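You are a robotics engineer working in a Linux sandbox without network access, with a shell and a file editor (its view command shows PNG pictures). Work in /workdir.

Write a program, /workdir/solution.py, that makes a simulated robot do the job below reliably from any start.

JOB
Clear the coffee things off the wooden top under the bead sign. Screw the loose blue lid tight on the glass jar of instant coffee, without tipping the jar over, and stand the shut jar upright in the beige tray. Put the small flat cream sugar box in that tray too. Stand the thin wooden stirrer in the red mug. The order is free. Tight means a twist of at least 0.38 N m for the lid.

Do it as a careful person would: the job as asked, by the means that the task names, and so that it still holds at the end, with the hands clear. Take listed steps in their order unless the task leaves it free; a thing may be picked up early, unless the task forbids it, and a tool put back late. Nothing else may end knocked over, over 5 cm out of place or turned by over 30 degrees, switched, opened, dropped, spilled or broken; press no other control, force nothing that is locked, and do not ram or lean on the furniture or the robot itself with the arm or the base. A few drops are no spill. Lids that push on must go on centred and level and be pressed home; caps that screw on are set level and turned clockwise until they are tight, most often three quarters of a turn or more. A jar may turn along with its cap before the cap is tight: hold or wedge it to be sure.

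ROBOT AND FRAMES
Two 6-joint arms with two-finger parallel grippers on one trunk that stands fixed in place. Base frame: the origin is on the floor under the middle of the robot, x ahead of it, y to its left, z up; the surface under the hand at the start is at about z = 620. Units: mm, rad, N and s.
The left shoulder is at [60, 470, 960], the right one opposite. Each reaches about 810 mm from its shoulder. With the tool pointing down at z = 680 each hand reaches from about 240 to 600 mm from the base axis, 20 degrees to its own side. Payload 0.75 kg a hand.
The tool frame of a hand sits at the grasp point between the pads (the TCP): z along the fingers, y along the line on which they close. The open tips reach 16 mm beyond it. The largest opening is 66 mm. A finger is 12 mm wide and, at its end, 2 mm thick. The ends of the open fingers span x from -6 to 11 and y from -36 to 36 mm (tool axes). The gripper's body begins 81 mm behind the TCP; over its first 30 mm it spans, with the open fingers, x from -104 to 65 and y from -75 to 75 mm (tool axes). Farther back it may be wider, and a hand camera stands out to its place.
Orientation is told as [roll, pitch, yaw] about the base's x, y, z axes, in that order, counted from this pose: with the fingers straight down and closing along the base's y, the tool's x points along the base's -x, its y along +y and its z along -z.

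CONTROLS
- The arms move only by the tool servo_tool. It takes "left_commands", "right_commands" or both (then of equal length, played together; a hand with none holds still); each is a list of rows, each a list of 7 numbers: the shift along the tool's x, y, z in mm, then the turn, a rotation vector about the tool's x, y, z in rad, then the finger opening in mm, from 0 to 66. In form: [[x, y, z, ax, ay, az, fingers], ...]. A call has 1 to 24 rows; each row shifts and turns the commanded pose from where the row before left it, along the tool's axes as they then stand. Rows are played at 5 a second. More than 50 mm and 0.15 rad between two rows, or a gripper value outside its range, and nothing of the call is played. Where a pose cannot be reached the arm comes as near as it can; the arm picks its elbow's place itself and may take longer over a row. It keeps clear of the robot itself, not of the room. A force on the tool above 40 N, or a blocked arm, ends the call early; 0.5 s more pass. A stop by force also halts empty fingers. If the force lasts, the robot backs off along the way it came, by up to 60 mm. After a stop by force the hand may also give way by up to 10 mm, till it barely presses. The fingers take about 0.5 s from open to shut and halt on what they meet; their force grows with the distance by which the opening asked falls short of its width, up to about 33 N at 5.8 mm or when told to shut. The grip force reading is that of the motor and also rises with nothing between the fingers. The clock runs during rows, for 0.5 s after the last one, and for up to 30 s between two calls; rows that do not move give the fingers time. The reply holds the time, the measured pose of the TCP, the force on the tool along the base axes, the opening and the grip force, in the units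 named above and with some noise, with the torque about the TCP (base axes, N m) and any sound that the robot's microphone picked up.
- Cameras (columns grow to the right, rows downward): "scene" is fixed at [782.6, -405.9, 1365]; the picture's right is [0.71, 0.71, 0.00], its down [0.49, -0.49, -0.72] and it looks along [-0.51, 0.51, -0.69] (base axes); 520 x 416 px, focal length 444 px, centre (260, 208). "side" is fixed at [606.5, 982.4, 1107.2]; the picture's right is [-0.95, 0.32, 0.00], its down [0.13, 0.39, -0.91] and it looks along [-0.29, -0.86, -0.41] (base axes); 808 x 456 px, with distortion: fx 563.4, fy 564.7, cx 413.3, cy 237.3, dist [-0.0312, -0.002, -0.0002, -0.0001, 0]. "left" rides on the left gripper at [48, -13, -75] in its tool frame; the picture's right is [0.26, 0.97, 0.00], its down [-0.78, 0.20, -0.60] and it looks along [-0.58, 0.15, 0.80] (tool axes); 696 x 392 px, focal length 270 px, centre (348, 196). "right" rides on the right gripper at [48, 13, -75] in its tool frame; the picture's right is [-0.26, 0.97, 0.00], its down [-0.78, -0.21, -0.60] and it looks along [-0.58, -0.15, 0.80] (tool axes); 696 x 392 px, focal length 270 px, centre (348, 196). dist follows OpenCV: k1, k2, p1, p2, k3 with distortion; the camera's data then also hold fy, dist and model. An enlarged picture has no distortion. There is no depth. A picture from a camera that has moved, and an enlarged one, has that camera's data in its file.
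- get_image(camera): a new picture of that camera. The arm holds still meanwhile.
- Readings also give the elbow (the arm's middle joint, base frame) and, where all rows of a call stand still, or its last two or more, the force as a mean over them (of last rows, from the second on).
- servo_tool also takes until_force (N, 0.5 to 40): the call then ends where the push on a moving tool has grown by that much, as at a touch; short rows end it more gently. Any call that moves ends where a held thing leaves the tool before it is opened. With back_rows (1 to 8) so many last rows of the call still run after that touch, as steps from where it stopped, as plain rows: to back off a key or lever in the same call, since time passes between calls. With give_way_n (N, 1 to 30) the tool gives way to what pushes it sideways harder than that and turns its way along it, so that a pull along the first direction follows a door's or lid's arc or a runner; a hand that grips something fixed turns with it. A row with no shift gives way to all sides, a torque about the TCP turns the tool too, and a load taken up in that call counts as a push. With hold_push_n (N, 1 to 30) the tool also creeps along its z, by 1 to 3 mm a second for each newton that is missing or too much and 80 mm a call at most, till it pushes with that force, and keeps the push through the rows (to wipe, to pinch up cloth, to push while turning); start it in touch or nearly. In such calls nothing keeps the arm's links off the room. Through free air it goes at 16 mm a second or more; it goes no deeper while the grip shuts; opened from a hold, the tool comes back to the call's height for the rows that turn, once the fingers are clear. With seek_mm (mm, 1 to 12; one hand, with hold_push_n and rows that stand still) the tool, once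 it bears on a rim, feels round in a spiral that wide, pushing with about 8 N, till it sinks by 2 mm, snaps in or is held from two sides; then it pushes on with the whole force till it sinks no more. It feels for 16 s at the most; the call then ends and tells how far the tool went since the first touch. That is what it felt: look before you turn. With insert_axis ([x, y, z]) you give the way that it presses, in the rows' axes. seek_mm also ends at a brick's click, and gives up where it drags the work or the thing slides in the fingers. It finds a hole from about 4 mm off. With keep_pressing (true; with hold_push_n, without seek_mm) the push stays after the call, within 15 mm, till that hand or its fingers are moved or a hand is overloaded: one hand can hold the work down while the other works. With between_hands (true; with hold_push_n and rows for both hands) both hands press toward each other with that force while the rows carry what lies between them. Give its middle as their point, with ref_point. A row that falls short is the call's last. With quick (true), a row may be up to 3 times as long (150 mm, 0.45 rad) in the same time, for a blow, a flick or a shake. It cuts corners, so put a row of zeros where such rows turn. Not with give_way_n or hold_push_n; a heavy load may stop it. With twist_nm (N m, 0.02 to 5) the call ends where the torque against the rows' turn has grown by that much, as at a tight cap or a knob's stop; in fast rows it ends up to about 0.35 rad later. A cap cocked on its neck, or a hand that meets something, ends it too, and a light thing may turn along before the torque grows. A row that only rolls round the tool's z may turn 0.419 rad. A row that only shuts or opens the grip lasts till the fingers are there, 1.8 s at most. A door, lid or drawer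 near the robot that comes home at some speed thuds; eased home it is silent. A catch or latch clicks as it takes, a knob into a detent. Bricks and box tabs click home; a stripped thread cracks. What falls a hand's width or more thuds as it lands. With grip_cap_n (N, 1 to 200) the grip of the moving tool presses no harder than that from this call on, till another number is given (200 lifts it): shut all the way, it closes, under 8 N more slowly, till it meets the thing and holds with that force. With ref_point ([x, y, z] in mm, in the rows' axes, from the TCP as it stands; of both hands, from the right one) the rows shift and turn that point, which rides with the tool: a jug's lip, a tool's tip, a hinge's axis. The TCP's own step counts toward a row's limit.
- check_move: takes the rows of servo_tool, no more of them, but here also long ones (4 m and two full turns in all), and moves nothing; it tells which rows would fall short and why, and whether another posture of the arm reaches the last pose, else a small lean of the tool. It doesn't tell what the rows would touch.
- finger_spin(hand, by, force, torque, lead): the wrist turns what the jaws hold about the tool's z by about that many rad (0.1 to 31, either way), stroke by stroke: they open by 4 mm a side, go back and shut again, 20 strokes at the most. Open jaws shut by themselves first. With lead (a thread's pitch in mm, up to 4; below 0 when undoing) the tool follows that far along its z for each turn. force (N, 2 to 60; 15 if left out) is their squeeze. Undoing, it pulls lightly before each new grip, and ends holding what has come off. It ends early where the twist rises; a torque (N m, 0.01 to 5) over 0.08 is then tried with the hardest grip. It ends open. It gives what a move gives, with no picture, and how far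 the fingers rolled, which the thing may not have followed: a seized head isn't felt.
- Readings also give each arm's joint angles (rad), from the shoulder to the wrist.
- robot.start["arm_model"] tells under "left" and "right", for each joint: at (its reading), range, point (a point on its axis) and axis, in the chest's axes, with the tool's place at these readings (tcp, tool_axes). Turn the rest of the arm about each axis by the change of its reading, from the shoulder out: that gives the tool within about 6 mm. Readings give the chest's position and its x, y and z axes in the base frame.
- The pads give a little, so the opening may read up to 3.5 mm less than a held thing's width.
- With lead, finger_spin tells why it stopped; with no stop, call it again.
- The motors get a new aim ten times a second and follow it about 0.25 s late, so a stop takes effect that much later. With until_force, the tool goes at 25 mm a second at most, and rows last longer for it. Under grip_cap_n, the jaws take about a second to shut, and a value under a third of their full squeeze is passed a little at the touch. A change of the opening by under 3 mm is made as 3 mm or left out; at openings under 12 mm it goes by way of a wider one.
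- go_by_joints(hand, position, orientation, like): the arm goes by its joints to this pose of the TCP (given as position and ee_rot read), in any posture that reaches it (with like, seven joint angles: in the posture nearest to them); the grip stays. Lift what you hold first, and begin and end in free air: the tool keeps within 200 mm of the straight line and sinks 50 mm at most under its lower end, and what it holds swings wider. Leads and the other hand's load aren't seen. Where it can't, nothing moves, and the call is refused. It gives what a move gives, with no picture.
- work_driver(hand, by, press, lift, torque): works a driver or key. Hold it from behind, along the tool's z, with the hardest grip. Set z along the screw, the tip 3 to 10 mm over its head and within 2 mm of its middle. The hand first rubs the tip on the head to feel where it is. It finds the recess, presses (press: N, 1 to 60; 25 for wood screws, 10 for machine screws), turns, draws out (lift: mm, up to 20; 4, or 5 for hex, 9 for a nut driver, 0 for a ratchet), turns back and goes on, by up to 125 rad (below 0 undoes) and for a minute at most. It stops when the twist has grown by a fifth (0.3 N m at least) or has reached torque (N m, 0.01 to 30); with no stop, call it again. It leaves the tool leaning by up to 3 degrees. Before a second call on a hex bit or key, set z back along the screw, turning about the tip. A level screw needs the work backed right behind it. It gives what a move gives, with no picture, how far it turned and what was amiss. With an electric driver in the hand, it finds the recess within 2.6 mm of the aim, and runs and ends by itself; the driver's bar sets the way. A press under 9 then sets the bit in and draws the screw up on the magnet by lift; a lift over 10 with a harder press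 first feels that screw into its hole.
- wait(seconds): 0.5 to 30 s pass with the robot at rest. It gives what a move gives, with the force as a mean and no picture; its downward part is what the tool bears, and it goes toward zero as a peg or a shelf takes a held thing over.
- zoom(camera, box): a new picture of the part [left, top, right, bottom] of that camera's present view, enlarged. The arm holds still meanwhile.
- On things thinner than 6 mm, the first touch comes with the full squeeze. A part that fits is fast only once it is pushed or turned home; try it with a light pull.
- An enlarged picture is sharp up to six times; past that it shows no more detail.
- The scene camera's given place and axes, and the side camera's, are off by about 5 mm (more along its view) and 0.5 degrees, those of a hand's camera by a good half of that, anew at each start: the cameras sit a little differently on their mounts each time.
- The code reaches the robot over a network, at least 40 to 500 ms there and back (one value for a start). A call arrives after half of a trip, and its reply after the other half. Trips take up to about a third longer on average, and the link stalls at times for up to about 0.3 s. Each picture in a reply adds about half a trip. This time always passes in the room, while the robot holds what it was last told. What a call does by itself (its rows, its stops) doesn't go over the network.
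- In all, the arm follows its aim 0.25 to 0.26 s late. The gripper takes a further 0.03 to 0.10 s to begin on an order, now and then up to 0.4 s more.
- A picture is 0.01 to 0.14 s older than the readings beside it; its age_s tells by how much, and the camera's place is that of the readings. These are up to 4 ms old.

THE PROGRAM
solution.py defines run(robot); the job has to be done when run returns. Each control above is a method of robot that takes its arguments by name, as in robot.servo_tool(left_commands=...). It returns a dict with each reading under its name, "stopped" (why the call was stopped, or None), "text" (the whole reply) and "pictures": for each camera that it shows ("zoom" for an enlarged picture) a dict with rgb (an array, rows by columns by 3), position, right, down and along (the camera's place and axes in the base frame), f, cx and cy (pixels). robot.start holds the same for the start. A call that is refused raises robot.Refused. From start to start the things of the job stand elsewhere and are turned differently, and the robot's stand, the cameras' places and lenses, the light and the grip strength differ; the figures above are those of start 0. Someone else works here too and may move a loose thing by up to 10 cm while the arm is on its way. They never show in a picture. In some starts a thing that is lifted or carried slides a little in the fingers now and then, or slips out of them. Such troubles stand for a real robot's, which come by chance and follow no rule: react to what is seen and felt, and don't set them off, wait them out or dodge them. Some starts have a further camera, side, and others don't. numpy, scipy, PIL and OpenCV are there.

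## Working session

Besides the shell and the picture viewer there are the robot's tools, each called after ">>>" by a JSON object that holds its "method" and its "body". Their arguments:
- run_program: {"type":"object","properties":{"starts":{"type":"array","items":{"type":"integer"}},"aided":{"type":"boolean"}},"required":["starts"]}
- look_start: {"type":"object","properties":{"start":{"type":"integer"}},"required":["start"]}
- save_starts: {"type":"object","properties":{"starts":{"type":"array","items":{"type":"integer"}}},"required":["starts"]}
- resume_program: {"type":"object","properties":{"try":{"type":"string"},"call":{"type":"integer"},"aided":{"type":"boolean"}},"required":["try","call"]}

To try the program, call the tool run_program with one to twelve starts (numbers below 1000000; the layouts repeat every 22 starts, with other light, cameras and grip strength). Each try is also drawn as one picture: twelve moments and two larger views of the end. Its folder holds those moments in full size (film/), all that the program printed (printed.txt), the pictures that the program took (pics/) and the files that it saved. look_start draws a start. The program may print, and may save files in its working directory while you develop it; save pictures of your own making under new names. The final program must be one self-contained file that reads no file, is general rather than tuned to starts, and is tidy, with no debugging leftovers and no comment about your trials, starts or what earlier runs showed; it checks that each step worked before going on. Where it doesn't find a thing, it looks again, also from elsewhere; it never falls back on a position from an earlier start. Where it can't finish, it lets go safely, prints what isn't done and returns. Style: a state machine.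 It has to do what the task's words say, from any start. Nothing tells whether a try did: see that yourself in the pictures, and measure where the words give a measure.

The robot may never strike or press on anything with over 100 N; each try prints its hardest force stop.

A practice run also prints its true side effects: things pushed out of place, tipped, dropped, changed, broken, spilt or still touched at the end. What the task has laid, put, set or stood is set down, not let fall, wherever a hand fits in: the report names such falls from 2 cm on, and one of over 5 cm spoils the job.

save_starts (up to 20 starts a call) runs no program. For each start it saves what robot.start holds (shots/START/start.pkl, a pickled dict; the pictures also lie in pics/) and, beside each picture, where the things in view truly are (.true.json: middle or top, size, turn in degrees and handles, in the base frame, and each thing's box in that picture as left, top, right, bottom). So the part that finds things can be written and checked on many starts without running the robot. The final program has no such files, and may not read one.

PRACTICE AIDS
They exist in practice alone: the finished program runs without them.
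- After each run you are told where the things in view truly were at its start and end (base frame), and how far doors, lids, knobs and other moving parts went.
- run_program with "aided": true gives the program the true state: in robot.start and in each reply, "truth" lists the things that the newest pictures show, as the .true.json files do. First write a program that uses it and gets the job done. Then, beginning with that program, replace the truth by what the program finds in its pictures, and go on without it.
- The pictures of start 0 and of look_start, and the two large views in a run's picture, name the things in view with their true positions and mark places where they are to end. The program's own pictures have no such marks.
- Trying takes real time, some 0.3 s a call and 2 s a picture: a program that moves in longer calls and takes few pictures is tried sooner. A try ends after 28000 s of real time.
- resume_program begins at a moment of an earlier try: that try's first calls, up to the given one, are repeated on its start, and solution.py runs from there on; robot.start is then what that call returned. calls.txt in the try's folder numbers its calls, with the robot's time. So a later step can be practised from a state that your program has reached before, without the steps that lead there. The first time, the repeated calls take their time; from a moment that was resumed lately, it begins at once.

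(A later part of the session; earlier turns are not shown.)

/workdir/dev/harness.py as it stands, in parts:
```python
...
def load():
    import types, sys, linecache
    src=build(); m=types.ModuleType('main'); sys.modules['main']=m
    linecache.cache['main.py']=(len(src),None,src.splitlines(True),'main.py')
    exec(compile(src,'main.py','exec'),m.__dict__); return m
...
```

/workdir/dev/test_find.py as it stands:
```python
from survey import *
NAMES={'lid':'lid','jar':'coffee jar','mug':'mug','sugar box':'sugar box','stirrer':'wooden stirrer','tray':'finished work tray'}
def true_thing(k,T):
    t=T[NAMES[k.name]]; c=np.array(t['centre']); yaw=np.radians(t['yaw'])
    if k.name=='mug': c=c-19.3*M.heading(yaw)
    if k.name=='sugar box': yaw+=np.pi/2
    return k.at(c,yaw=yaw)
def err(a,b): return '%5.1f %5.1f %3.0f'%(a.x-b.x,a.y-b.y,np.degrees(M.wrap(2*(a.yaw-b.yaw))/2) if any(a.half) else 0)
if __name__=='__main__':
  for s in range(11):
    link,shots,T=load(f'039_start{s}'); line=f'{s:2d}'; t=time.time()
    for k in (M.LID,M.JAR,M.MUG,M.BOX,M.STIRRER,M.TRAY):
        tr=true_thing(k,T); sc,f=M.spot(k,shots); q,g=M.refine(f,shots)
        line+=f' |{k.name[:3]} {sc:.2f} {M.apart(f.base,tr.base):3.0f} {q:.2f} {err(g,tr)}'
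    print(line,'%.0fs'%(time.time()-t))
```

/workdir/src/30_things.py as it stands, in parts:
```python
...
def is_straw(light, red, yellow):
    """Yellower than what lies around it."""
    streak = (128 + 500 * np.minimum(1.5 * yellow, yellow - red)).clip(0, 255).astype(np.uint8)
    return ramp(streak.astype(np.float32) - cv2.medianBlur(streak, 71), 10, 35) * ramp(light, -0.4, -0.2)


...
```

```bash
cd /workdir; cat src/50_skills.py src/60_job.py
```

```text
# ------------------------------------------------------------------------------------------------------ skills

REST = {"left": np.array([300, 400, 960, 0.45, -0.97]), "right": np.array([330, -330, 960, 0.45, 0.85])}
TIGHT = 0.58                        # N m; the twist to reach, well over the 0.38 asked for


def taken_along(chain, stance, before, after):
    """The stance for a thing that stands a little differently than was thought."""
    turn = after.yaw - before.yaw
    pads = after.base + rot_z(turn) @ (stance[:3] - before.base)
    return np.array([*pads, stance[3], stance[4] + turn + chain.azimuth(stance) - chain.azimuth(pads)])


def turned(pose, centre, angle):
    """A pose after a turn about the upright through centre."""
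    return centre + rot_z(angle) @ (pose[0] - centre), rot_z(angle) @ pose[1]


class Hands:
    """What the hands can do with the things as these were last seen.  A skill that fails raises Setback."""

    def __init__(self, link):
        self.link, self.things = link, {}
        self.left, self.right = link.arms
        self.borne = None               # the plan that would put back what a hand has lifted

    def watch(self, *held):
        """Makes sure that the bigger things still stand where they were seen."""
        shots = [arm.shoot() for arm in self.link.arms]
        for name in {JAR.name, MUG.name, TRAY.name} - {thing.name for thing in held}:
            print("   watch", name, np.round(shares(is_wood, shots, core(self.things[name], np.array([0.2, 0.8]) * min(self.things[name].height, 95), 9)), 2), end="")  # DEV
            if has_gone(self.things[name], shots):
                raise Setback(f"the {name} has been moved")

    @staticmethod
    def look_at(thing, shots, span, ways=None):
        quality, seen = refine(thing, shots, span, ways)
        print(f"   look {thing.name} q {quality:.2f} d {(seen.base - thing.base).round(1)} yaw {seen.yaw - thing.yaw:.3f}")  # DEV
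        if quality < (0.28 if thing.look.line else 0.4):
            raise Setback(f"the {thing.name} is not where it was expected")
        return seen

    @staticmethod
    def holds(arm, thing):
        return thing.grip.widths[0] < arm.width() < thing.grip.widths[1]

    def take(self, arm, thing, stance):
        """Grasps a thing after a close look at it; gives the thing as seen and the stance as taken."""
        gate, view = way_in(arm.chain, thing, stance)[:2]
        arm.opening = thing.grip.opening
        arm.go(gate)
        self.watch()
        arm.move(view, rest=1)
        seen = self.look_at(thing, [arm.shoot()], 12)
        stance = taken_along(arm.chain, stance, thing, seen)
        hover, entry = way_in(arm.chain, seen, stance)[2:4]
        arm.move(hover, step=20, rest=1)
        if abs((self.look_at(seen, [arm.shoot()], 8).base - seen.base) @ arm.pose()[1][:, 1]) > 4:
            raise Setback(f"the {thing.name} has been moved")
        arm.move(entry, step=12)
        arm.settle(arm.chain.pose_of(entry))
        arm.move(stance, step=5, free=False)
        print("   at grasp", (arm.stance() - stance).round(2), arm.reading("force"))  # DEV
        arm.grip(0, thing.grip.force)
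        print("   width", arm.width(), arm.reading("grip_force"))  # DEV
        if not self.holds(arm, thing):
            raise Setback(f"the fingers missed the {thing.name}")
        return seen, stance

    def lift(self, arm, thing, level):
        """Lifts what the hand holds, and pulls harder as long as friction keeps it below that level."""
        arm.load = -thing.grip.weight
        goal = raised(arm.stance(), level - arm.stance()[2])
        arm.move(goal, step=8 if thing.grip.weight else 25)
        for _ in range(4):
            short = level - arm.stance()[2]
            if short > 4:
                arm.press([arm.chain.pose_of(goal)] * 2, arm.load - min(short / 2, 4))
        print("   lifted", (arm.stance() - goal).round(1), arm.load, arm.reading("force"))  # DEV
        if not self.holds(arm, thing):
            raise Setback(f"the {thing.name} slipped out of the fingers")
        if level - arm.stance()[2] > 10:
            raise Setback(f"the {thing.name} could not be lifted")

    def bring(self, plan):
        """Lifts what the hand holds and takes it to above its place."""
        level = plan.pick[2] + plan.lift
        self.lift(plan.arm, plan.thing, level)
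        above = raised(plan.place, level - plan.place[2])
        if level > HIGH:
            plan.arm.go(above)
        else:
            plan.arm.move(above, step=20)
        if not self.holds(plan.arm, plan.thing):
            raise Setback(f"the {plan.thing.name} slipped out of the fingers")

    def set_down(self, arm, thing, stance):
        arm.load = -thing.grip.weight
        arm.move(raised(stance, 10), step=18)
        arm.settle(arm.chain.pose_of(raised(stance, 10)), tolerance=2.5, tries=2)
        arm.load = 0.0
        arm.move(raised(stance, 1 if thing.height < 20 else -1), step=3, rest=1, free=False)
        print("   set down", (arm.stance() - stance).round(2), arm.reading("force"))  # DEV

    def withdraw(self, arm):
        """Lets go, draws the hand back along its fingers, lifts it and sends it to its rest."""
        arm.load = 0.0
        if arm.opening == 0:
            arm.grip(min(arm.width() + 12, OPEN))
        stance = arm.stance()
        if stance[2] < HIGH - 10:
            back = shifted(stance, -45 * arm.pose()[1][:, 2])
            arm.move(back, step=12, free=False)
            arm.move(raised(back, max(0.0, HIGH - back[2])))
        arm.go(REST[arm.side])
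        if arm.opening < OPEN:
            arm.grip(OPEN)

    def transfer(self, plan):
        seen, pick = self.take(plan.arm, plan.thing, plan.pick)
        self.borne = plan if seen.tilt else Transfer(plan.arm, seen, pick, plan.lift, pick, seen)
        self.bring(plan)
        self.watch(plan.thing)
        self.set_down(plan.arm, plan.thing, plan.place)
        self.watch(plan.thing)
        self.borne = None
        self.withdraw(plan.arm)

    def let_go(self):
        """Puts back what is still held, and brings both hands to rest."""
        plan, self.borne = self.borne, None
        if plan:
            plan.arm.grip(0, plan.thing.grip.force)
        if plan and self.holds(plan.arm, plan.thing):
            self.bring(plan)
            self.set_down(plan.arm, plan.thing, plan.place)
        for arm in (self.right, self.left):
            self.withdraw(arm)

    # The lid

    def cap(self, plan):
        """Takes the lid, hooks it over the jar's rim and runs it down the thread."""
        arm, jar, lid = self.left, self.things[JAR.name], self.things[LID.name]
        jar = self.measure_jar(arm, jar) if lid.foot <= TRAY_FLOOR else jar
        lid, pick = self.take(arm, lid, plan.pick)
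        self.borne = Transfer(arm, lid, pick, 830 - pick[2], pick, lid)
        self.lift(arm, lid, 830)
        arm.move(np.array([jar.x, jar.y, 830, 0, 2.65]), step=25, rest=1)
        self.watch()
        hold = self.measure_hold(arm)
        self.hook(arm, jar, hold)
        self.watch()
        self.borne = None
        self.run_down(arm, hold)
        self.withdraw(arm)

    def measure_jar(self, arm, jar):
        """The jar as close looks at its rim from two sides show it."""
        shots = []
        for swing in (0.0, 1.6):
            view = np.array([jar.x, jar.y, HIGH, 0, swing])
            arm.go(shifted(view, -22 * arm.chain.forward_of(view)))
            shots.append(arm.shoot())
        return self.look_at(jar, shots, 12)

    def measure_hold(self, arm):
        """The middle of the held lid's mouth, in the tool's axes."""
        shot = arm.shoot()
        position, axes = arm.pose()
        mouth = position + (PAD + LID.grip.height) * axes[:, 2]
        lid = LID.at(mouth, foot=mouth[2])
        lid = self.look_at(lid, [shot], 9, in_space(lid, shot))
        print("   hold", (axes.T @ (lid.base - position)).round(1))  # DEV
        if np.linalg.norm(lid.base - mouth) > 7:
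            raise Setback("the lid has slid in the fingers")
        return axes.T @ (lid.base - position)

    @staticmethod
    def hook(arm, jar, hold):
        """Dips one edge of the lid beside the rim, draws it against the neck and levels the lid over the neck."""
        outward = heading(arm.chain.azimuth(jar.base))
        upright = arm.chain.pose_of(arm.stance() * [1, 1, 1, 0, 1])[1]

        def pose(tilt, aside, depth):
            axes = from_rotvec(-tilt * outward) @ upright
            mouth = jar.top + aside * np.cross(UP, outward) + UP * (30 * np.sin(tilt) - depth)
            return mouth - axes @ hold, axes

        arm.line(pose(0.25, 7, -3), step=12)
        arm.settle(pose(0.25, 7, -3))
        dip = [(0.25, 7, depth) for depth in (0, 3, 5)]
        draw = [(0.25, aside, 5) for aside in np.linspace(7, -4, 6)]
        flatten = [(0.25 * (1 - part), -4, 5 + 2 * part) for part in np.linspace(0, 1, 8)]
        arm.follow([pose(*step) for step in dip + draw + flatten], free=False)
        arm.follow([pose(0, *step) for step in ((-2, 8), (0, 10), (0, 13), (0, 16), (0, 19))], rest=1, free=False)
        position, axes = arm.pose()
        depth = jar.top[2] - (position + axes @ hold)[2]
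        print("   hooked depth %.1f" % depth, (position - pose(0, 0, 19)[0]).round(1), arm.reading("force"))  # DEV
        if depth < 15:
            raise Setback("the lid did not go over the neck")

    @staticmethod
    def run_down(arm, hold):
        """Presses the lid down and turns it till the jar turns along."""
        start = arm.pose()
        centre = start[0] + start[1] @ hold
        arm.press([start] * 3, (5, 10, 15))
        print("   pressed", (arm.pose()[0] - start[0]).round(1), arm.reading("force"))  # DEV
        poses = [turned((start[0] - UP * min(3.0, 0.64 * angle), start[1]), centre, -angle)
                 for angle in np.linspace(0.1, 4.7, 40)]
        stopped = arm.press(poses, 15)
        print("   run down", (arm.pose()[0] - poses[-1][0]).round(1), arm.reading("force"), arm.reading("ft_torque"), (arm.joints() - arm.chain.inverse(poses[-1]) - arm.lead).round(3))  # DEV
        if stopped:
            raise Setback(f"the left arm was stopped: {stopped}")
        arm.press([poses[-1]] * 2, (7, 0))

    def tighten(self, plan):
        """Holds the lid, wedges the jar with the other hand and turns the lid till the twist says that it is tight."""
        gate, near, _, _ = way_to_wedge(self.right.chain, self.things[JAR.name])
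        self.right.go(gate)
        jar, pick = self.take(self.left, self.things[JAR.name], plan.pick)
        try:
            self.straddle(jar)
            self.twist(jar, pick)
        finally:
            self.left.press([self.left.pose()], 0)
            self.right.load, stance = 0.0, self.right.stance()
            self.right.move(shifted(stance, -45 * self.right.chain.forward_of(stance)), step=6, free=False)
            self.right.move(near, gate, step=20)
        self.withdraw(self.right)
        self.withdraw(self.left)

    def straddle(self, jar):
        """Brings the right hand's open fingers astride the jar's neck."""
        arm = self.right
        _, near, entry, astride = way_to_wedge(arm.chain, jar)
        forward = arm.chain.forward_of(astride)
        arm.move(near, entry, step=15, rest=1)
        across = np.cross(UP, forward)
        astride = shifted(astride, across * (across @ (self.look_at(jar, [arm.shoot()], 6, SHIFTS).base - jar.base)))
        close = shifted(astride, -30 * forward)
        arm.move(close, step=7)
        arm.settle(arm.chain.pose_of(close))
        arm.move(astride, step=5, free=False)
        print("   astride", (arm.stance() - astride).round(1), arm.reading("force"))  # DEV
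        if apart(arm.stance(), astride) > 5:
            raise Setback("the fingers did not get astride the jar")

    def twist(self, jar, pick):
        """Wedges the right hand's fingers down on the jar's shoulder and turns the lid till it has stopped twice."""
        left, right, stops = self.left, self.right, 0
        while stops < 2:
            if pick[4] - left.stance()[4] > 0.7 + 0.25 * stops:
                raise Setback("the lid is not tight yet")
            start = left.pose()
            turn = [turned(start, jar.base, -0.02 * row) for row in range(1, 11 if stops else 25)]
            stopped = (left.press([start] * 3, (6, 12, 18)) or right.press([right.pose()] * 2, (4, 8))
                       or right.press([right.pose()] * 2, (10, 12), rest=1))
            print("   wedged", right.stance()[2].round(1), right.reading("force"), stopped)  # DEV
            if not stopped and abs(right.stance()[2] - jar.foot - 138) > 7:
                raise Setback("the fingers do not bear on the jar's shoulder")
            stopped = stopped or left.press(turn, 18, twist_nm=TIGHT)
            print("   twist %.3f" % (pick[4] - left.stance()[4]), left.reading("ft_torque"), (stopped or "")[:50])  # DEV
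            if stopped and "torque" not in stopped:
                raise Setback(f"tightening was stopped: {stopped}")
            stops = stops + 1 if stopped else 0


# ----------------------------------------------------------------------------------------------- state machine

MAX_DEV = 5  # DEV
class Job:
    """The state machine.  Each state is a method that returns the next state, or None at the end."""
    TRIES = 12                          # for each kind of step
    SETBACKS = 25                       # in all

    def __init__(self, robot):
        self.link = Link(robot)
        self.hands = Hands(self.link)
        self.things = {}
        self.top = None                 # the cells of the wooden top, known once the arms are calibrated
        self.tight = False
        self.set_down = set()           # the things that were last let go at rest, not in a slip
        self.plan = None
        self.tries = Counter()

    def run(self):
        state = self.calibrate
        while state:
            try:
                state = state()
            except Setback as setback:
                print(f"Setback: {setback}.")
                self.tries[Setback] += 1
                if self.tries[Setback] > MAX_DEV: return  # DEV
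                state = self.recover if self.tries[Setback] <= self.SETBACKS else self.give_up

    def photograph(self, views):
        shots = []
        for number, view in enumerate(views):
            for arm in self.link.arms:
                if number == 0:
                    arm.jump(view_pose(arm, view))
                arm.line(view_pose(arm, view), rest=1)
            shots += [arm.shoot() for arm in self.link.arms]
        return shots

    def recognise(self, shots):
        """Finds the things in the shots and tells whether it found them all."""
        free = self.top.copy()
        tray, mug = locate(TRAY, shots, free), locate(MUG, shots, free)
        found = [tray, mug, mug and find_handle(mug, shots), *self.jar_and_lid(shots, free, tray),
                 locate(BOX, shots, free, tray)]
        if mug and holds_stirrer(mug, shots):
            found.append(STIRRER.at(mug.base, foot=MUG_FLOOR))
        else:
            found.append(tray and locate(STIRRER, shots, free & (tray.outside(GRID) > 35) & (GRID[..., 0] < 715)))
        self.things = self.hands.things = {thing.name: thing for thing in found if thing}
        return all(found)

    def jar_and_lid(self, shots, free, tray):
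        """The shut jar, upright or fallen, or else the open jar and its lid."""
        before = free.copy()
        jar = locate(JAR, shots, free, tray)
        lid = jar and find_lid_on(jar, shots)
        if lid and jar.foot + 130 < lid.foot < jar.foot + 149:
            return [SHUT_JAR.at(lid.base, foot=jar.foot)]
        if self.tight:
            free |= before
            return find_fallen(shots, free, tray)
        return [jar and by_its_rim(jar, shots), lid or locate(LID, shots, free, tray)]

    def is_stowed(self, thing, foot):
        return thing.name in self.set_down and thing.name in self.things and self.things[thing.name].foot == foot

    def undone(self):
        """The parts of the job that the last look did not show to be done."""
        parts = {"screw the lid tight": self.tight,
                 "stand the jar in the tray": self.is_stowed(JAR, TRAY_FLOOR),
                 "put the sugar box in the tray": self.is_stowed(BOX, TRAY_FLOOR),
                 "stand the stirrer in the mug": self.is_stowed(STIRRER, MUG_FLOOR)}
        return [part for part, done in parts.items() if not done]

    def choices(self):
        """The kinds of step that are due, each with a margin to plan it with, the most welcome first."""
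        things = self.things
        if not {JAR.name, MUG.name, TRAY.name} <= set(things):
            return
        box_due = BOX.name in things and not self.is_stowed(BOX, TRAY_FLOOR)
        shut = things[JAR.name].height == SHUT_JAR.height
        if things[JAR.name].tilt:
            yield from itertools.product([Planner.jar_upright], MARGINS)
        if box_due:
            yield from itertools.product([Planner.box_to_tray], MARGINS[:2])
        if not (shut and self.tight) and (shut or LID.name in things):
            yield from itertools.product([Planner.lid_to_jar], MARGINS)
        elif shut and not self.is_stowed(JAR, TRAY_FLOOR):
            yield from itertools.product([Planner.jar_to_tray], MARGINS)
        if box_due:
            yield from itertools.product([Planner.box_relay, Planner.box_to_tray], MARGINS)
        if STIRRER.name in things and things[STIRRER.name].foot != MUG_FLOOR:
            yield from itertools.product([Planner.stirrer_to_mug], MARGINS)

    # The states

    def calibrate(self):
        shots = self.photograph(VIEWS)
        for arm in self.link.arms:
            learn_look(arm.eye, [shot for shot in shots if shot.eye is arm.eye])
        if Calibration(self.link.arms, shots).apply() < 0.6:
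            raise Setback("the pictures do not fit together")
        self.top = find_top(shots)
        return self.decide if self.recognise(shots) else self.survey

    def survey(self):
        """Looks at the top again, and from further places as long as a thing is missing."""
        shots = []
        for views in (VIEWS[:4], VIEWS[4:]):
            shots += self.photograph(views)
            if self.recognise(shots):
                break
        return self.decide

    def decide(self):
        for arm in self.link.arms:
            arm.go(REST[arm.side])
        for step, margin in self.choices():
            self.plan = self.tries[step] < self.TRIES and step(Planner(self.link, self.things, margin))
            if self.plan:
                print("STEP", self.link.reply["time_s"], step.__name__, margin, type(self.plan).__name__, self.plan.pick.round(2), *([self.plan.arm.side, self.plan.thing.name, self.plan.lift, self.plan.place.round(2)] if isinstance(self.plan, Transfer) else []))  # DEV
                self.tries[step] += 1
                return {Transfer: self.transfer, Capping: self.cap, Tightening: self.tighten}[type(self.plan)]
        return self.finish

    def transfer(self):
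        self.set_down.discard(self.plan.thing.name)
        self.hands.transfer(self.plan)
        self.set_down.add(self.plan.thing.name)
        return self.survey

    def cap(self):
        self.tight = False
        self.hands.cap(self.plan)
        return self.survey

    def tighten(self):
        self.hands.tighten(self.plan)
        self.tight = True
        return self.survey

    def recover(self):
        self.hands.let_go()
        return self.calibrate if self.top is None else self.survey

    def give_up(self):
        with contextlib.suppress(Setback):
            self.hands.let_go()
        return self.finish

    def finish(self):
        undone = self.undone()
        print("Not done: " + "; ".join(undone) + "." if undone else "The job is done.")


def run(robot):
    Job(robot).run()
```

```bash
cd /workdir; ls runs/050_start44 runs/050_start44/film; ls runs/050_start44/pics | wc -l; ls runs/050_start44/pics | tail -30; tail -40 runs/050_start44/calls.txt | cut -c1-160; cat dev/harness.py | head -80
```

```text
runs/050_start44:
calls.txt
film
film.png
pics
printed.txt
solution.py

runs/050_start44/film:
00_0s.png
01_35s.png
02_84s.png
03_130s.png
04_183s.png
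05_257s.png
06_321s.png
07_441s.png
08_606s.png
09_747s.png
10_875s.png
11_996s.png
512
785_right.json
785_right.png
788_left.json
788_left.png
789_right.json
789_right.png
796_left.json
796_left.png
797_right.json
797_right.png
799_right.json
799_right.png
801_right.json
801_right.png
813_left.json
813_left.png
814_right.json
814_right.png
817_left.json
817_left.png
818_right.json
818_right.png
821_left.json
821_left.png
822_right.json
822_right.png
825_left.json
825_left.png
826_right.json
826_right.png
736 945.6 s go_by_joints
737 947.4 s go_by_joints
738 949.2 s go_by_joints
739 950.9 s go_by_joints
740 952.3 s go_by_joints
741 953.6 s go_by_joints
742 953.7 s get_image
743 953.9 s get_image
744 955.7 s servo_tool
745 955.8 s get_image
746 957.5 s servo_tool
747 957.6 s get_image
748 959.1 s servo_tool
749 960.9 s servo_tool
750 962.2 s go_by_joints
751 963.5 s go_by_joints
752 965.3 s servo_tool
753 966.1 s go_by_joints
754 968.3 s go_by_joints
755 969.3 s servo_tool
756 971.5 s go_by_joints
757 972.5 s servo_tool
758 972.6 s get_image
759 972.7 s get_image
760 974.6 s servo_tool
761 976.4 s servo_tool
762 976.5 s get_image
763 976.6 s get_image
764 978.6 s servo_tool
765 980.6 s servo_tool
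766 980.7 s get_image
767 980.9 s get_image
768 982.9 s servo_tool
769 984.9 s servo_tool
770 985.0 s get_image
771 985.1 s get_image
772 990.6 s go_by_joints
773 992.4 s go_by_joints
774 994.1 s go_by_joints
775 995.9 s go_by_joints
"""Records (and replays) the robot's replies while the real program runs."""
import pickle, cv2, numpy as np, os, glob, time
def pack(r):
    r=dict(r)
    if r.get('pictures'): r['pictures']={k:{**p,'rgb':cv2.imencode('.png',p['rgb'])[1]} for k,p in r['pictures'].items()}
    return r
def unpack(r):
    r=dict(r)
    if r.get('pictures'): r['pictures']={k:{**p,'rgb':cv2.imdecode(p['rgb'],1)} for k,p in r['pictures'].items()}
    return r
def records(run):
    out=[]
    for f in sorted(glob.glob(f'/workdir/runs/{run}/rec*.pkl')):
        with open(f,'rb') as fh:
            while True:
                try: out.append(pickle.load(fh))
                except EOFError: break
    return out
class EndOfRecord(BaseException): pass
class Robot:
    class Refused(Exception): pass
    def __init__(s,live=None,src=None,upto=None,verbose=False):
        s.live=live; s.old=records(src) if src else []; s.n=0; s.verbose=verbose; s.truth={}; s.size=0
        if live is not None: s.Refused=live.Refused
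        if upto is not None: s.old=s.old[:upto+1]
        s.start=unpack(s.old[0][2]) if s.old else live.start
        s.note(s.start); s.keep(s.old[0] if s.old else ('start',{},pack(s.start)))
    def note(s,r):
        for t in r.get('truth') or []:
            if 'centre' in t: s.truth[t['name']]=t
    def keep(s,rec):
        if s.live is None: return
        b=pickle.dumps(rec); s.size+=len(b)
        with open('rec%02d.pkl'%(s.size//30e6),'ab') as f: f.write(b)
    def __getattr__(s,name):
        def call(**kw):
            s.n+=1
            if s.n<len(s.old):
                rec=s.old[s.n]
                if rec[0]!=name: raise RuntimeError(f'replay diverges at {s.n}: {rec[0]} vs {name}')
            elif s.live is None: raise EndOfRecord
            else:
                try: rec=(name,kw,pack(getattr(s.live,name)(**kw)))
                except s.Refused as e: rec=(name,kw,str(e))
            s.keep(rec)
            if isinstance(rec[2],str): raise s.Refused(rec[2])
            r=unpack(rec[2]); s.note(r); r.pop('truth',None); return r
        return call
def build():
    src=''.join(open(f).read() for f in sorted(glob.glob('/workdir/src/*.py')))
    return src
def load():
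    import types, sys, linecache
    src=build(); m=types.ModuleType('main'); sys.modules['main']=m
    linecache.cache['main.py']=(len(src),None,src.splitlines(True),'main.py')
    exec(compile(src,'main.py','exec'),m.__dict__); return m
def main(robot,src=None,upto=None):
    """Runs the program with its prints going to log.txt; only setbacks and the end are shown."""
    import contextlib, traceback
    cv2.setNumThreads(1); np.set_printoptions(suppress=True,linewidth=200); open('main.py','w').write(build())
    with open('log.txt','w',buffering=1) as f, contextlib.redirect_stdout(f):
        try: load().run(Robot(robot,src,upto))
        except Exception: traceback.print_exc(file=f)
    import resource; open('mem.txt','w').write(str(resource.getrusage(0)))
    lines=open('log.txt').read().splitlines()
    for l in lines[:-1]:
        if 'Setback' in l: print(l[l.index('Setback'):][:110])
    print(lines[-1][:200])
```

```bash
cd /workdir; ls runs/050_start50/pics | wc -l; grep -n -i "force\|stop" runs/050_start50/calls.txt | head; wc -l runs/050_start50/calls.txt; sed -n 1,5p runs/050_start50/calls.txt | cut -c1-200
```

```text
530
811 runs/050_start50/calls.txt
1 1.0 s go_by_joints
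2 1.9 s servo_tool
3 3.2 s go_by_joints
4 4.2 s servo_tool
5 4.2 s get_image
```

```bash
cd /workdir; rm -f dev/t.png; python3 - <<'E'
import cv2,numpy as np
fs=['runs/050_start44/pics/797_right.png','runs/050_start44/pics/799_right.png','runs/050_start44/pics/801_right.png','runs/050_start44/film/11_996s.png']
ims=[cv2.resize(cv2.imread(f),(696,392)) for f in fs]
cv2.imwrite('dev/t.png',np.vstack([np.hstack(ims[:2]),np.hstack(ims[2:])]))
E
```

```text
(no output)
```

View /workdir/dev/t.png

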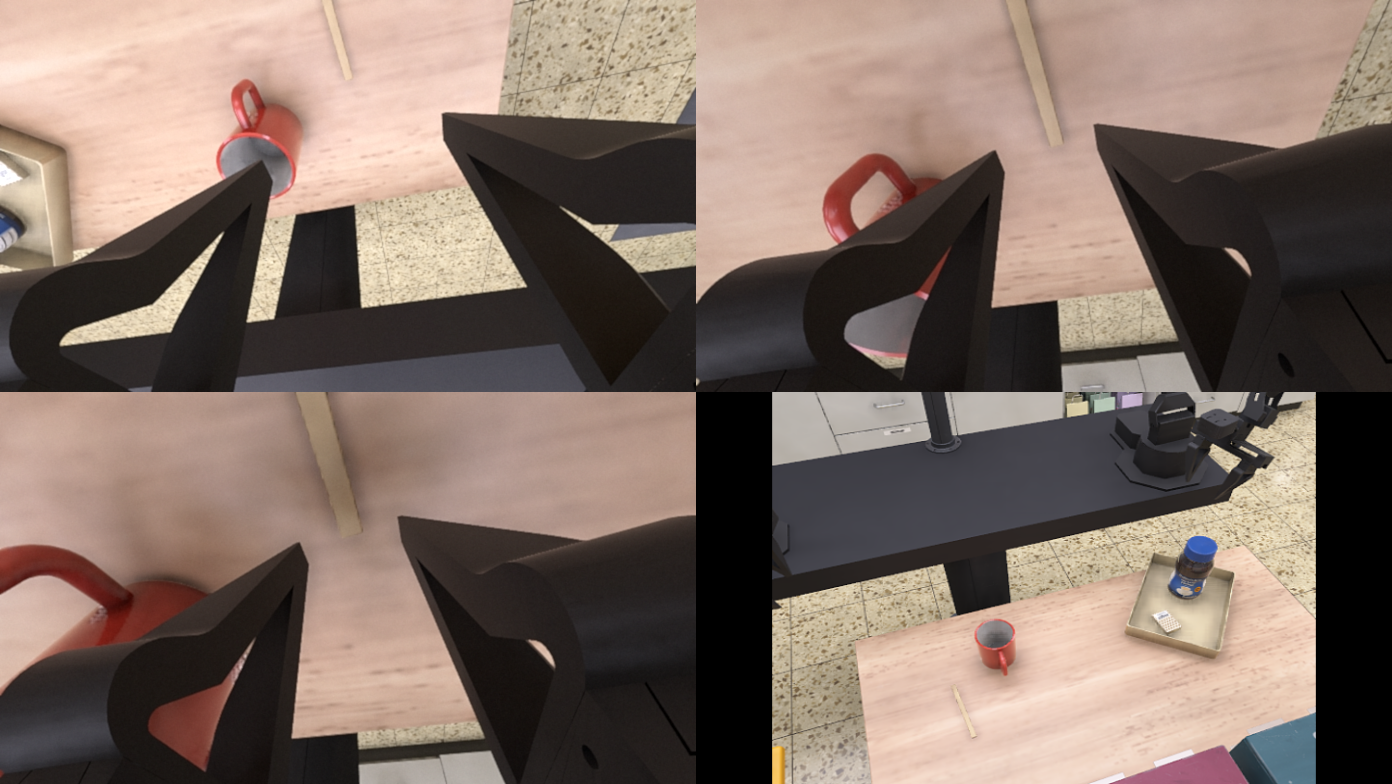

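```bash
cd /workdir; rm -f dev/t.png; python3 - <<'E'
import sys; sys.path.insert(0,'dev')
import cv2,numpy as np, harness
m=harness.load()
rgb=cv2.imread('runs/050_start44/pics/801_right.png')[...,::-1]
ref=cv2.imread('runs/050_start44/pics/797_right.png')[...,::-1]
wood=np.median(ref[20:100,100:300].reshape(-1,3),0); print(wood)
ratio=(cv2.GaussianBlur(rgb.astype(np.float32),(0,0),.9)+4)/(wood+4)
r,g,b=np.log(ratio,dtype=np.float32).transpose(2,0,1)
t=((r+g+b)/3,r-g,g-b)
for y,x in ((10,315),(60,328),(120,343),(60,290),(60,370),(120,310),(120,375)): print((y,x),[round(float(v[y,x]),3) for v in t], m.is_straw(*t)[y,x].round(2))
cv2.imwrite('dev/t.png',(m.is_straw(*t)*255).astype(np.uint8))
E
ls runs/048_start2 runs/048_start4; cat dev/close.py | head -60
```

```text
[241. 204. 187.]
(10, 315) [-0.42, -0.015, 0.113] 0.0
(60, 328) [-0.525, 0.002, 0.107] 0.0
(120, 343) [-0.557, 0.002, 0.127] 0.0
(60, 290) [-0.464, 0.019, 0.024] 0.0
(60, 370) [-0.617, 0.066, 0.059] 0.0
(120, 310) [-0.475, 0.027, 0.03] 0.0
(120, 375) [-0.475, 0.021, 0.01] 0.0
runs/048_start2:
cal.pkl
calls.txt
film
film.png
log.txt
main.py
mem.txt
pics
printed.txt
rec00.pkl
rec01.pkl
solution.py
from survey import *
import cv2, truth as TR
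from test_find import true_thing, err
KINDS=(M.LID,M.JAR,M.MUG,M.BOX,M.STIRRER,M.TRAY)
def later_shots(run,link,skip=16):
    out=[]; n=0
    for i,(name,kw,r) in enumerate(harness.records(run)):
        if name not in('get_image','zoom','start') and not isinstance(r,str): link.reply=r
        if name in('get_image',) and kw['camera'] in('left','right'):
            n+=1
            if n>skip:
                arm=getattr(link,kw['camera']); out.append((i,M.Shot(arm.eye,harness.unpack(r)['pictures'][kw['camera']])))
    return out
def crop(shot,point,half=70,zoom=4,draw=()):
    c=shot.project(np.array(point)); x0,y0=int(c[0])-half,int(c[1])-half
    A=np.array([[zoom,0,-(x0)*zoom+ (zoom-1)/2],[0,zoom,-(y0)*zoom+(zoom-1)/2]],float)
    im=cv2.warpAffine(shot.rgb,A,(2*half*zoom,2*half*zoom),flags=cv2.INTER_CUBIC)
    for pts,col in draw:
        for p in shot.project(pts)@A[:,:2].T+A[:,2]:
            if np.abs(p).max()<1e4: cv2.circle(im,(int(round(p[0])),int(round(p[1]))),1,col,-1)
    return im
def sheet(ims,cols,f='/workdir/dev/t.png'):
    ims=list(ims); ims+=[np.zeros_like(ims[0])]*(-len(ims)%cols)
    cv2.imwrite(f,np.vstack([np.hstack(ims[i:i+cols]) for i in range(0,len(ims),cols)])[...,::-1])
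def world(run):
    link,shots,T=load(run); T=T or TR.load(int(run.split('start')[1])%22)[1]; f=f'/workdir/runs/{run}/W.pkl'
    if not os.path.exists(f): pickle.dump({k.name:(t.x,t.y,t.yaw) for k in KINDS for t in [M.refine(M.spot(k,shots)[1],shots)[1]]},open(f,'wb'))
    P=pickle.load(open(f,'rb')); W={k.name:k.at(P[k.name],yaw=P[k.name][2]) for k in KINDS}
    return link,shots,T,W
if __name__=='__main__':
    ims=[]
    for s in range(6):
        run=f'040_start{s}'; link,shots,T,W=world(run); L=later_shots(run,link)
        j=W['jar']; sh=L[2][1]
        print(s,[ (k.name[:3],err(W[k.name],true_thing(k,T))) for k in KINDS[:5]])
        ims.append(crop(sh,j.base+[0,0,130],half=75,zoom=3,draw=[(j.ring(163,-10)[::2],(0,255,0)),(j.ring(111)[::2],(255,0,0))]))
    sheet(ims,3)ls: cannot access 'runs/048_start4': No such file or directory
```

View /workdir/dev/t.png

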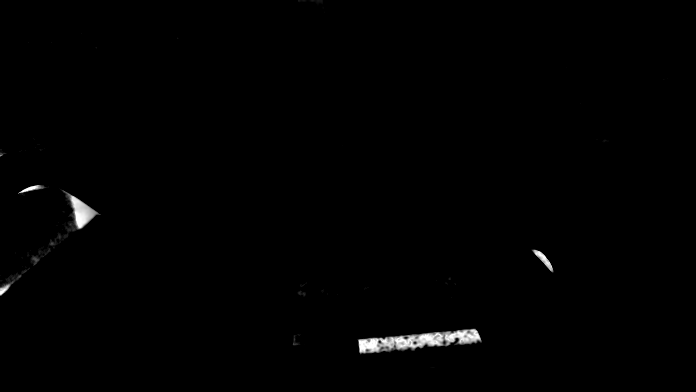

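```bash
cd /workdir; cat > dev/lows.py <<'E'
"""lows.py RUN [n0 n1] [zmax] -> t.png: the pictures taken from low down"""
import sys,glob,json,cv2,numpy as np,os
run=sys.argv[1]; n0,n1=(int(sys.argv[2]),int(sys.argv[3])) if len(sys.argv)>3 else (0,9999); zmax=float(sys.argv[4]) if len(sys.argv)>4 else 900
ims=[]
for f in sorted(glob.glob(f'/workdir/runs/{run}/pics/*.json')):
    n=int(os.path.basename(f).split('_')[0]); d=json.load(open(f))
    if n0<=n<=n1 and d['position'][2]<zmax:
        im=cv2.resize(cv2.imread(f[:-4]+'png'),(348,196),interpolation=cv2.INTER_AREA)
        cv2.putText(im,os.path.basename(f)[:-5]+' '+str(np.round(d['position']).astype(int)),(3,190),0,.45,(0,255,255),1); ims.append(im)
print(len(ims)); ims=ims[:24]; ims+=[np.zeros_like(ims[0])]*(-len(ims)%4)
cv2.imwrite('/workdir/dev/t.png',np.vstack([np.hstack(ims[i:i+4]) for i in range(0,len(ims),4)]))
E
rm -f dev/t.png; python3 dev/lows.py 050_start50 0 9999 900
```

```text
44
```

View /workdir/dev/t.png

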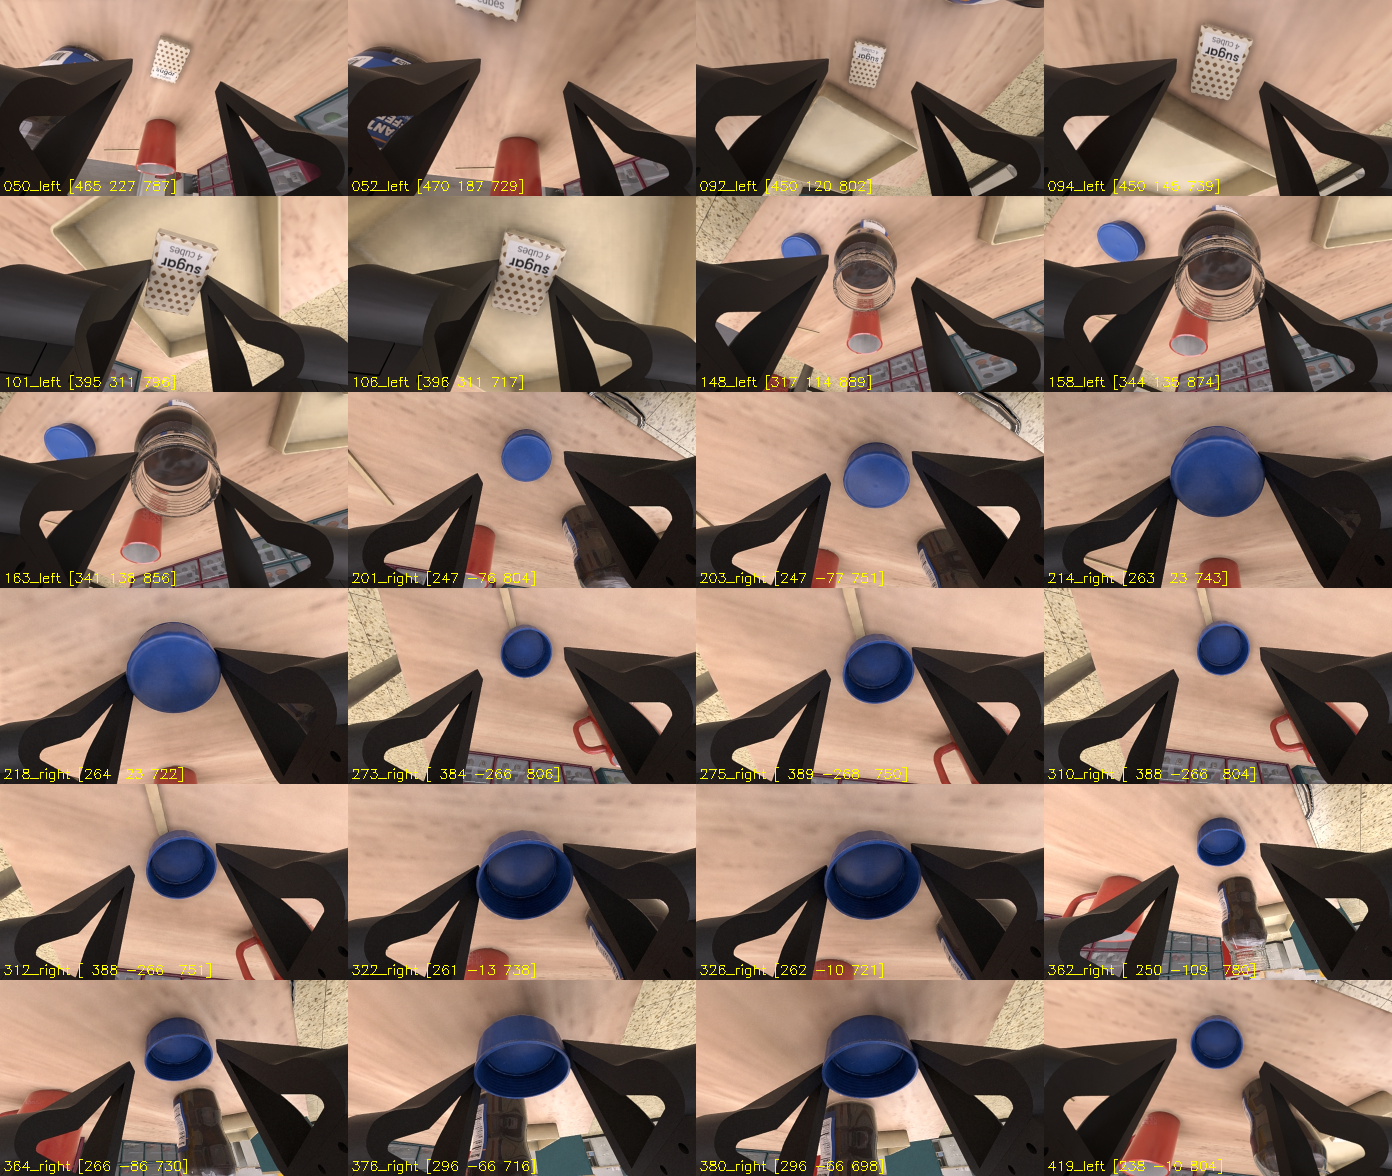

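```bash
cd /workdir; ls runs/050_start50/film; sed -n 170,225p runs/050_start50/calls.txt | tr '\n' ';'; ls runs/050_start50/pics | grep png | sed -n 60,84p | tr '\n' ' '; rm -f dev/t.png; python3 dev/lows.py 050_start50 212 262 2000
```

```text
00_0s.png
01_36s.png
02_80s.png
03_120s.png
04_167s.png
05_232s.png
06_357s.png
07_492s.png
08_640s.png
09_749s.png
10_876s.png
11_1000s.png
170 212.2 s get_image;171 212.3 s get_image;172 214.1 s servo_tool;173 214.1 s get_image;174 215.5 s servo_tool;175 215.6 s get_image;176 216.8 s servo_tool;177 217.7 s servo_tool;178 218.7 s servo_tool;179 220.2 s servo_tool;180 221.4 s servo_tool;181 222.2 s servo_tool;182 223.1 s servo_tool;183 224.9 s servo_tool;184 224.9 s get_image;185 225.0 s get_image;186 225.8 s servo_tool;187 227.4 s servo_tool;188 227.4 s get_image;189 227.5 s get_image;190 228.7 s servo_tool;191 230.1 s servo_tool;192 231.8 s servo_tool;193 233.5 s go_by_joints;194 235.2 s go_by_joints;195 237.3 s go_by_joints;196 238.3 s servo_tool;197 240.5 s go_by_joints;198 241.4 s servo_tool;199 241.5 s get_image;200 241.6 s get_image;201 243.4 s servo_tool;202 245.1 s servo_tool;203 245.2 s get_image;204 245.3 s get_image;205 247.2 s servo_tool;206 249.2 s servo_tool;207 249.3 s get_image;208 249.4 s get_image;209 251.3 s servo_tool;210 253.3 s servo_tool;211 253.4 s get_image;212 253.5 s get_image;213 258.2 s go_by_joints;214 259.5 s go_by_joints;215 260.4 s servo_tool;216 261.9 s go_by_joints;217 263.2 s go_by_joints;218 264.2 s servo_tool;219 264.3 s get_image;220 264.4 s get_image;221 267.2 s servo_tool;222 270.0 s servo_tool;223 270.1 s get_image;224 270.1 s get_image;225 272.7 s servo_tool;181_right.png 184_left.png 185_right.png 189_left.png 190_right.png 198_left.png 199_right.png 201_right.png 203_right.png 213_left.png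 214_right.png 217_left.png 218_right.png 229_left.png 230_right.png 234_left.png 235_right.png 238_left.png 239_right.png 242_left.png 243_right.png 251_left.png 252_right.png 255_left.png 256_right.png 18
```

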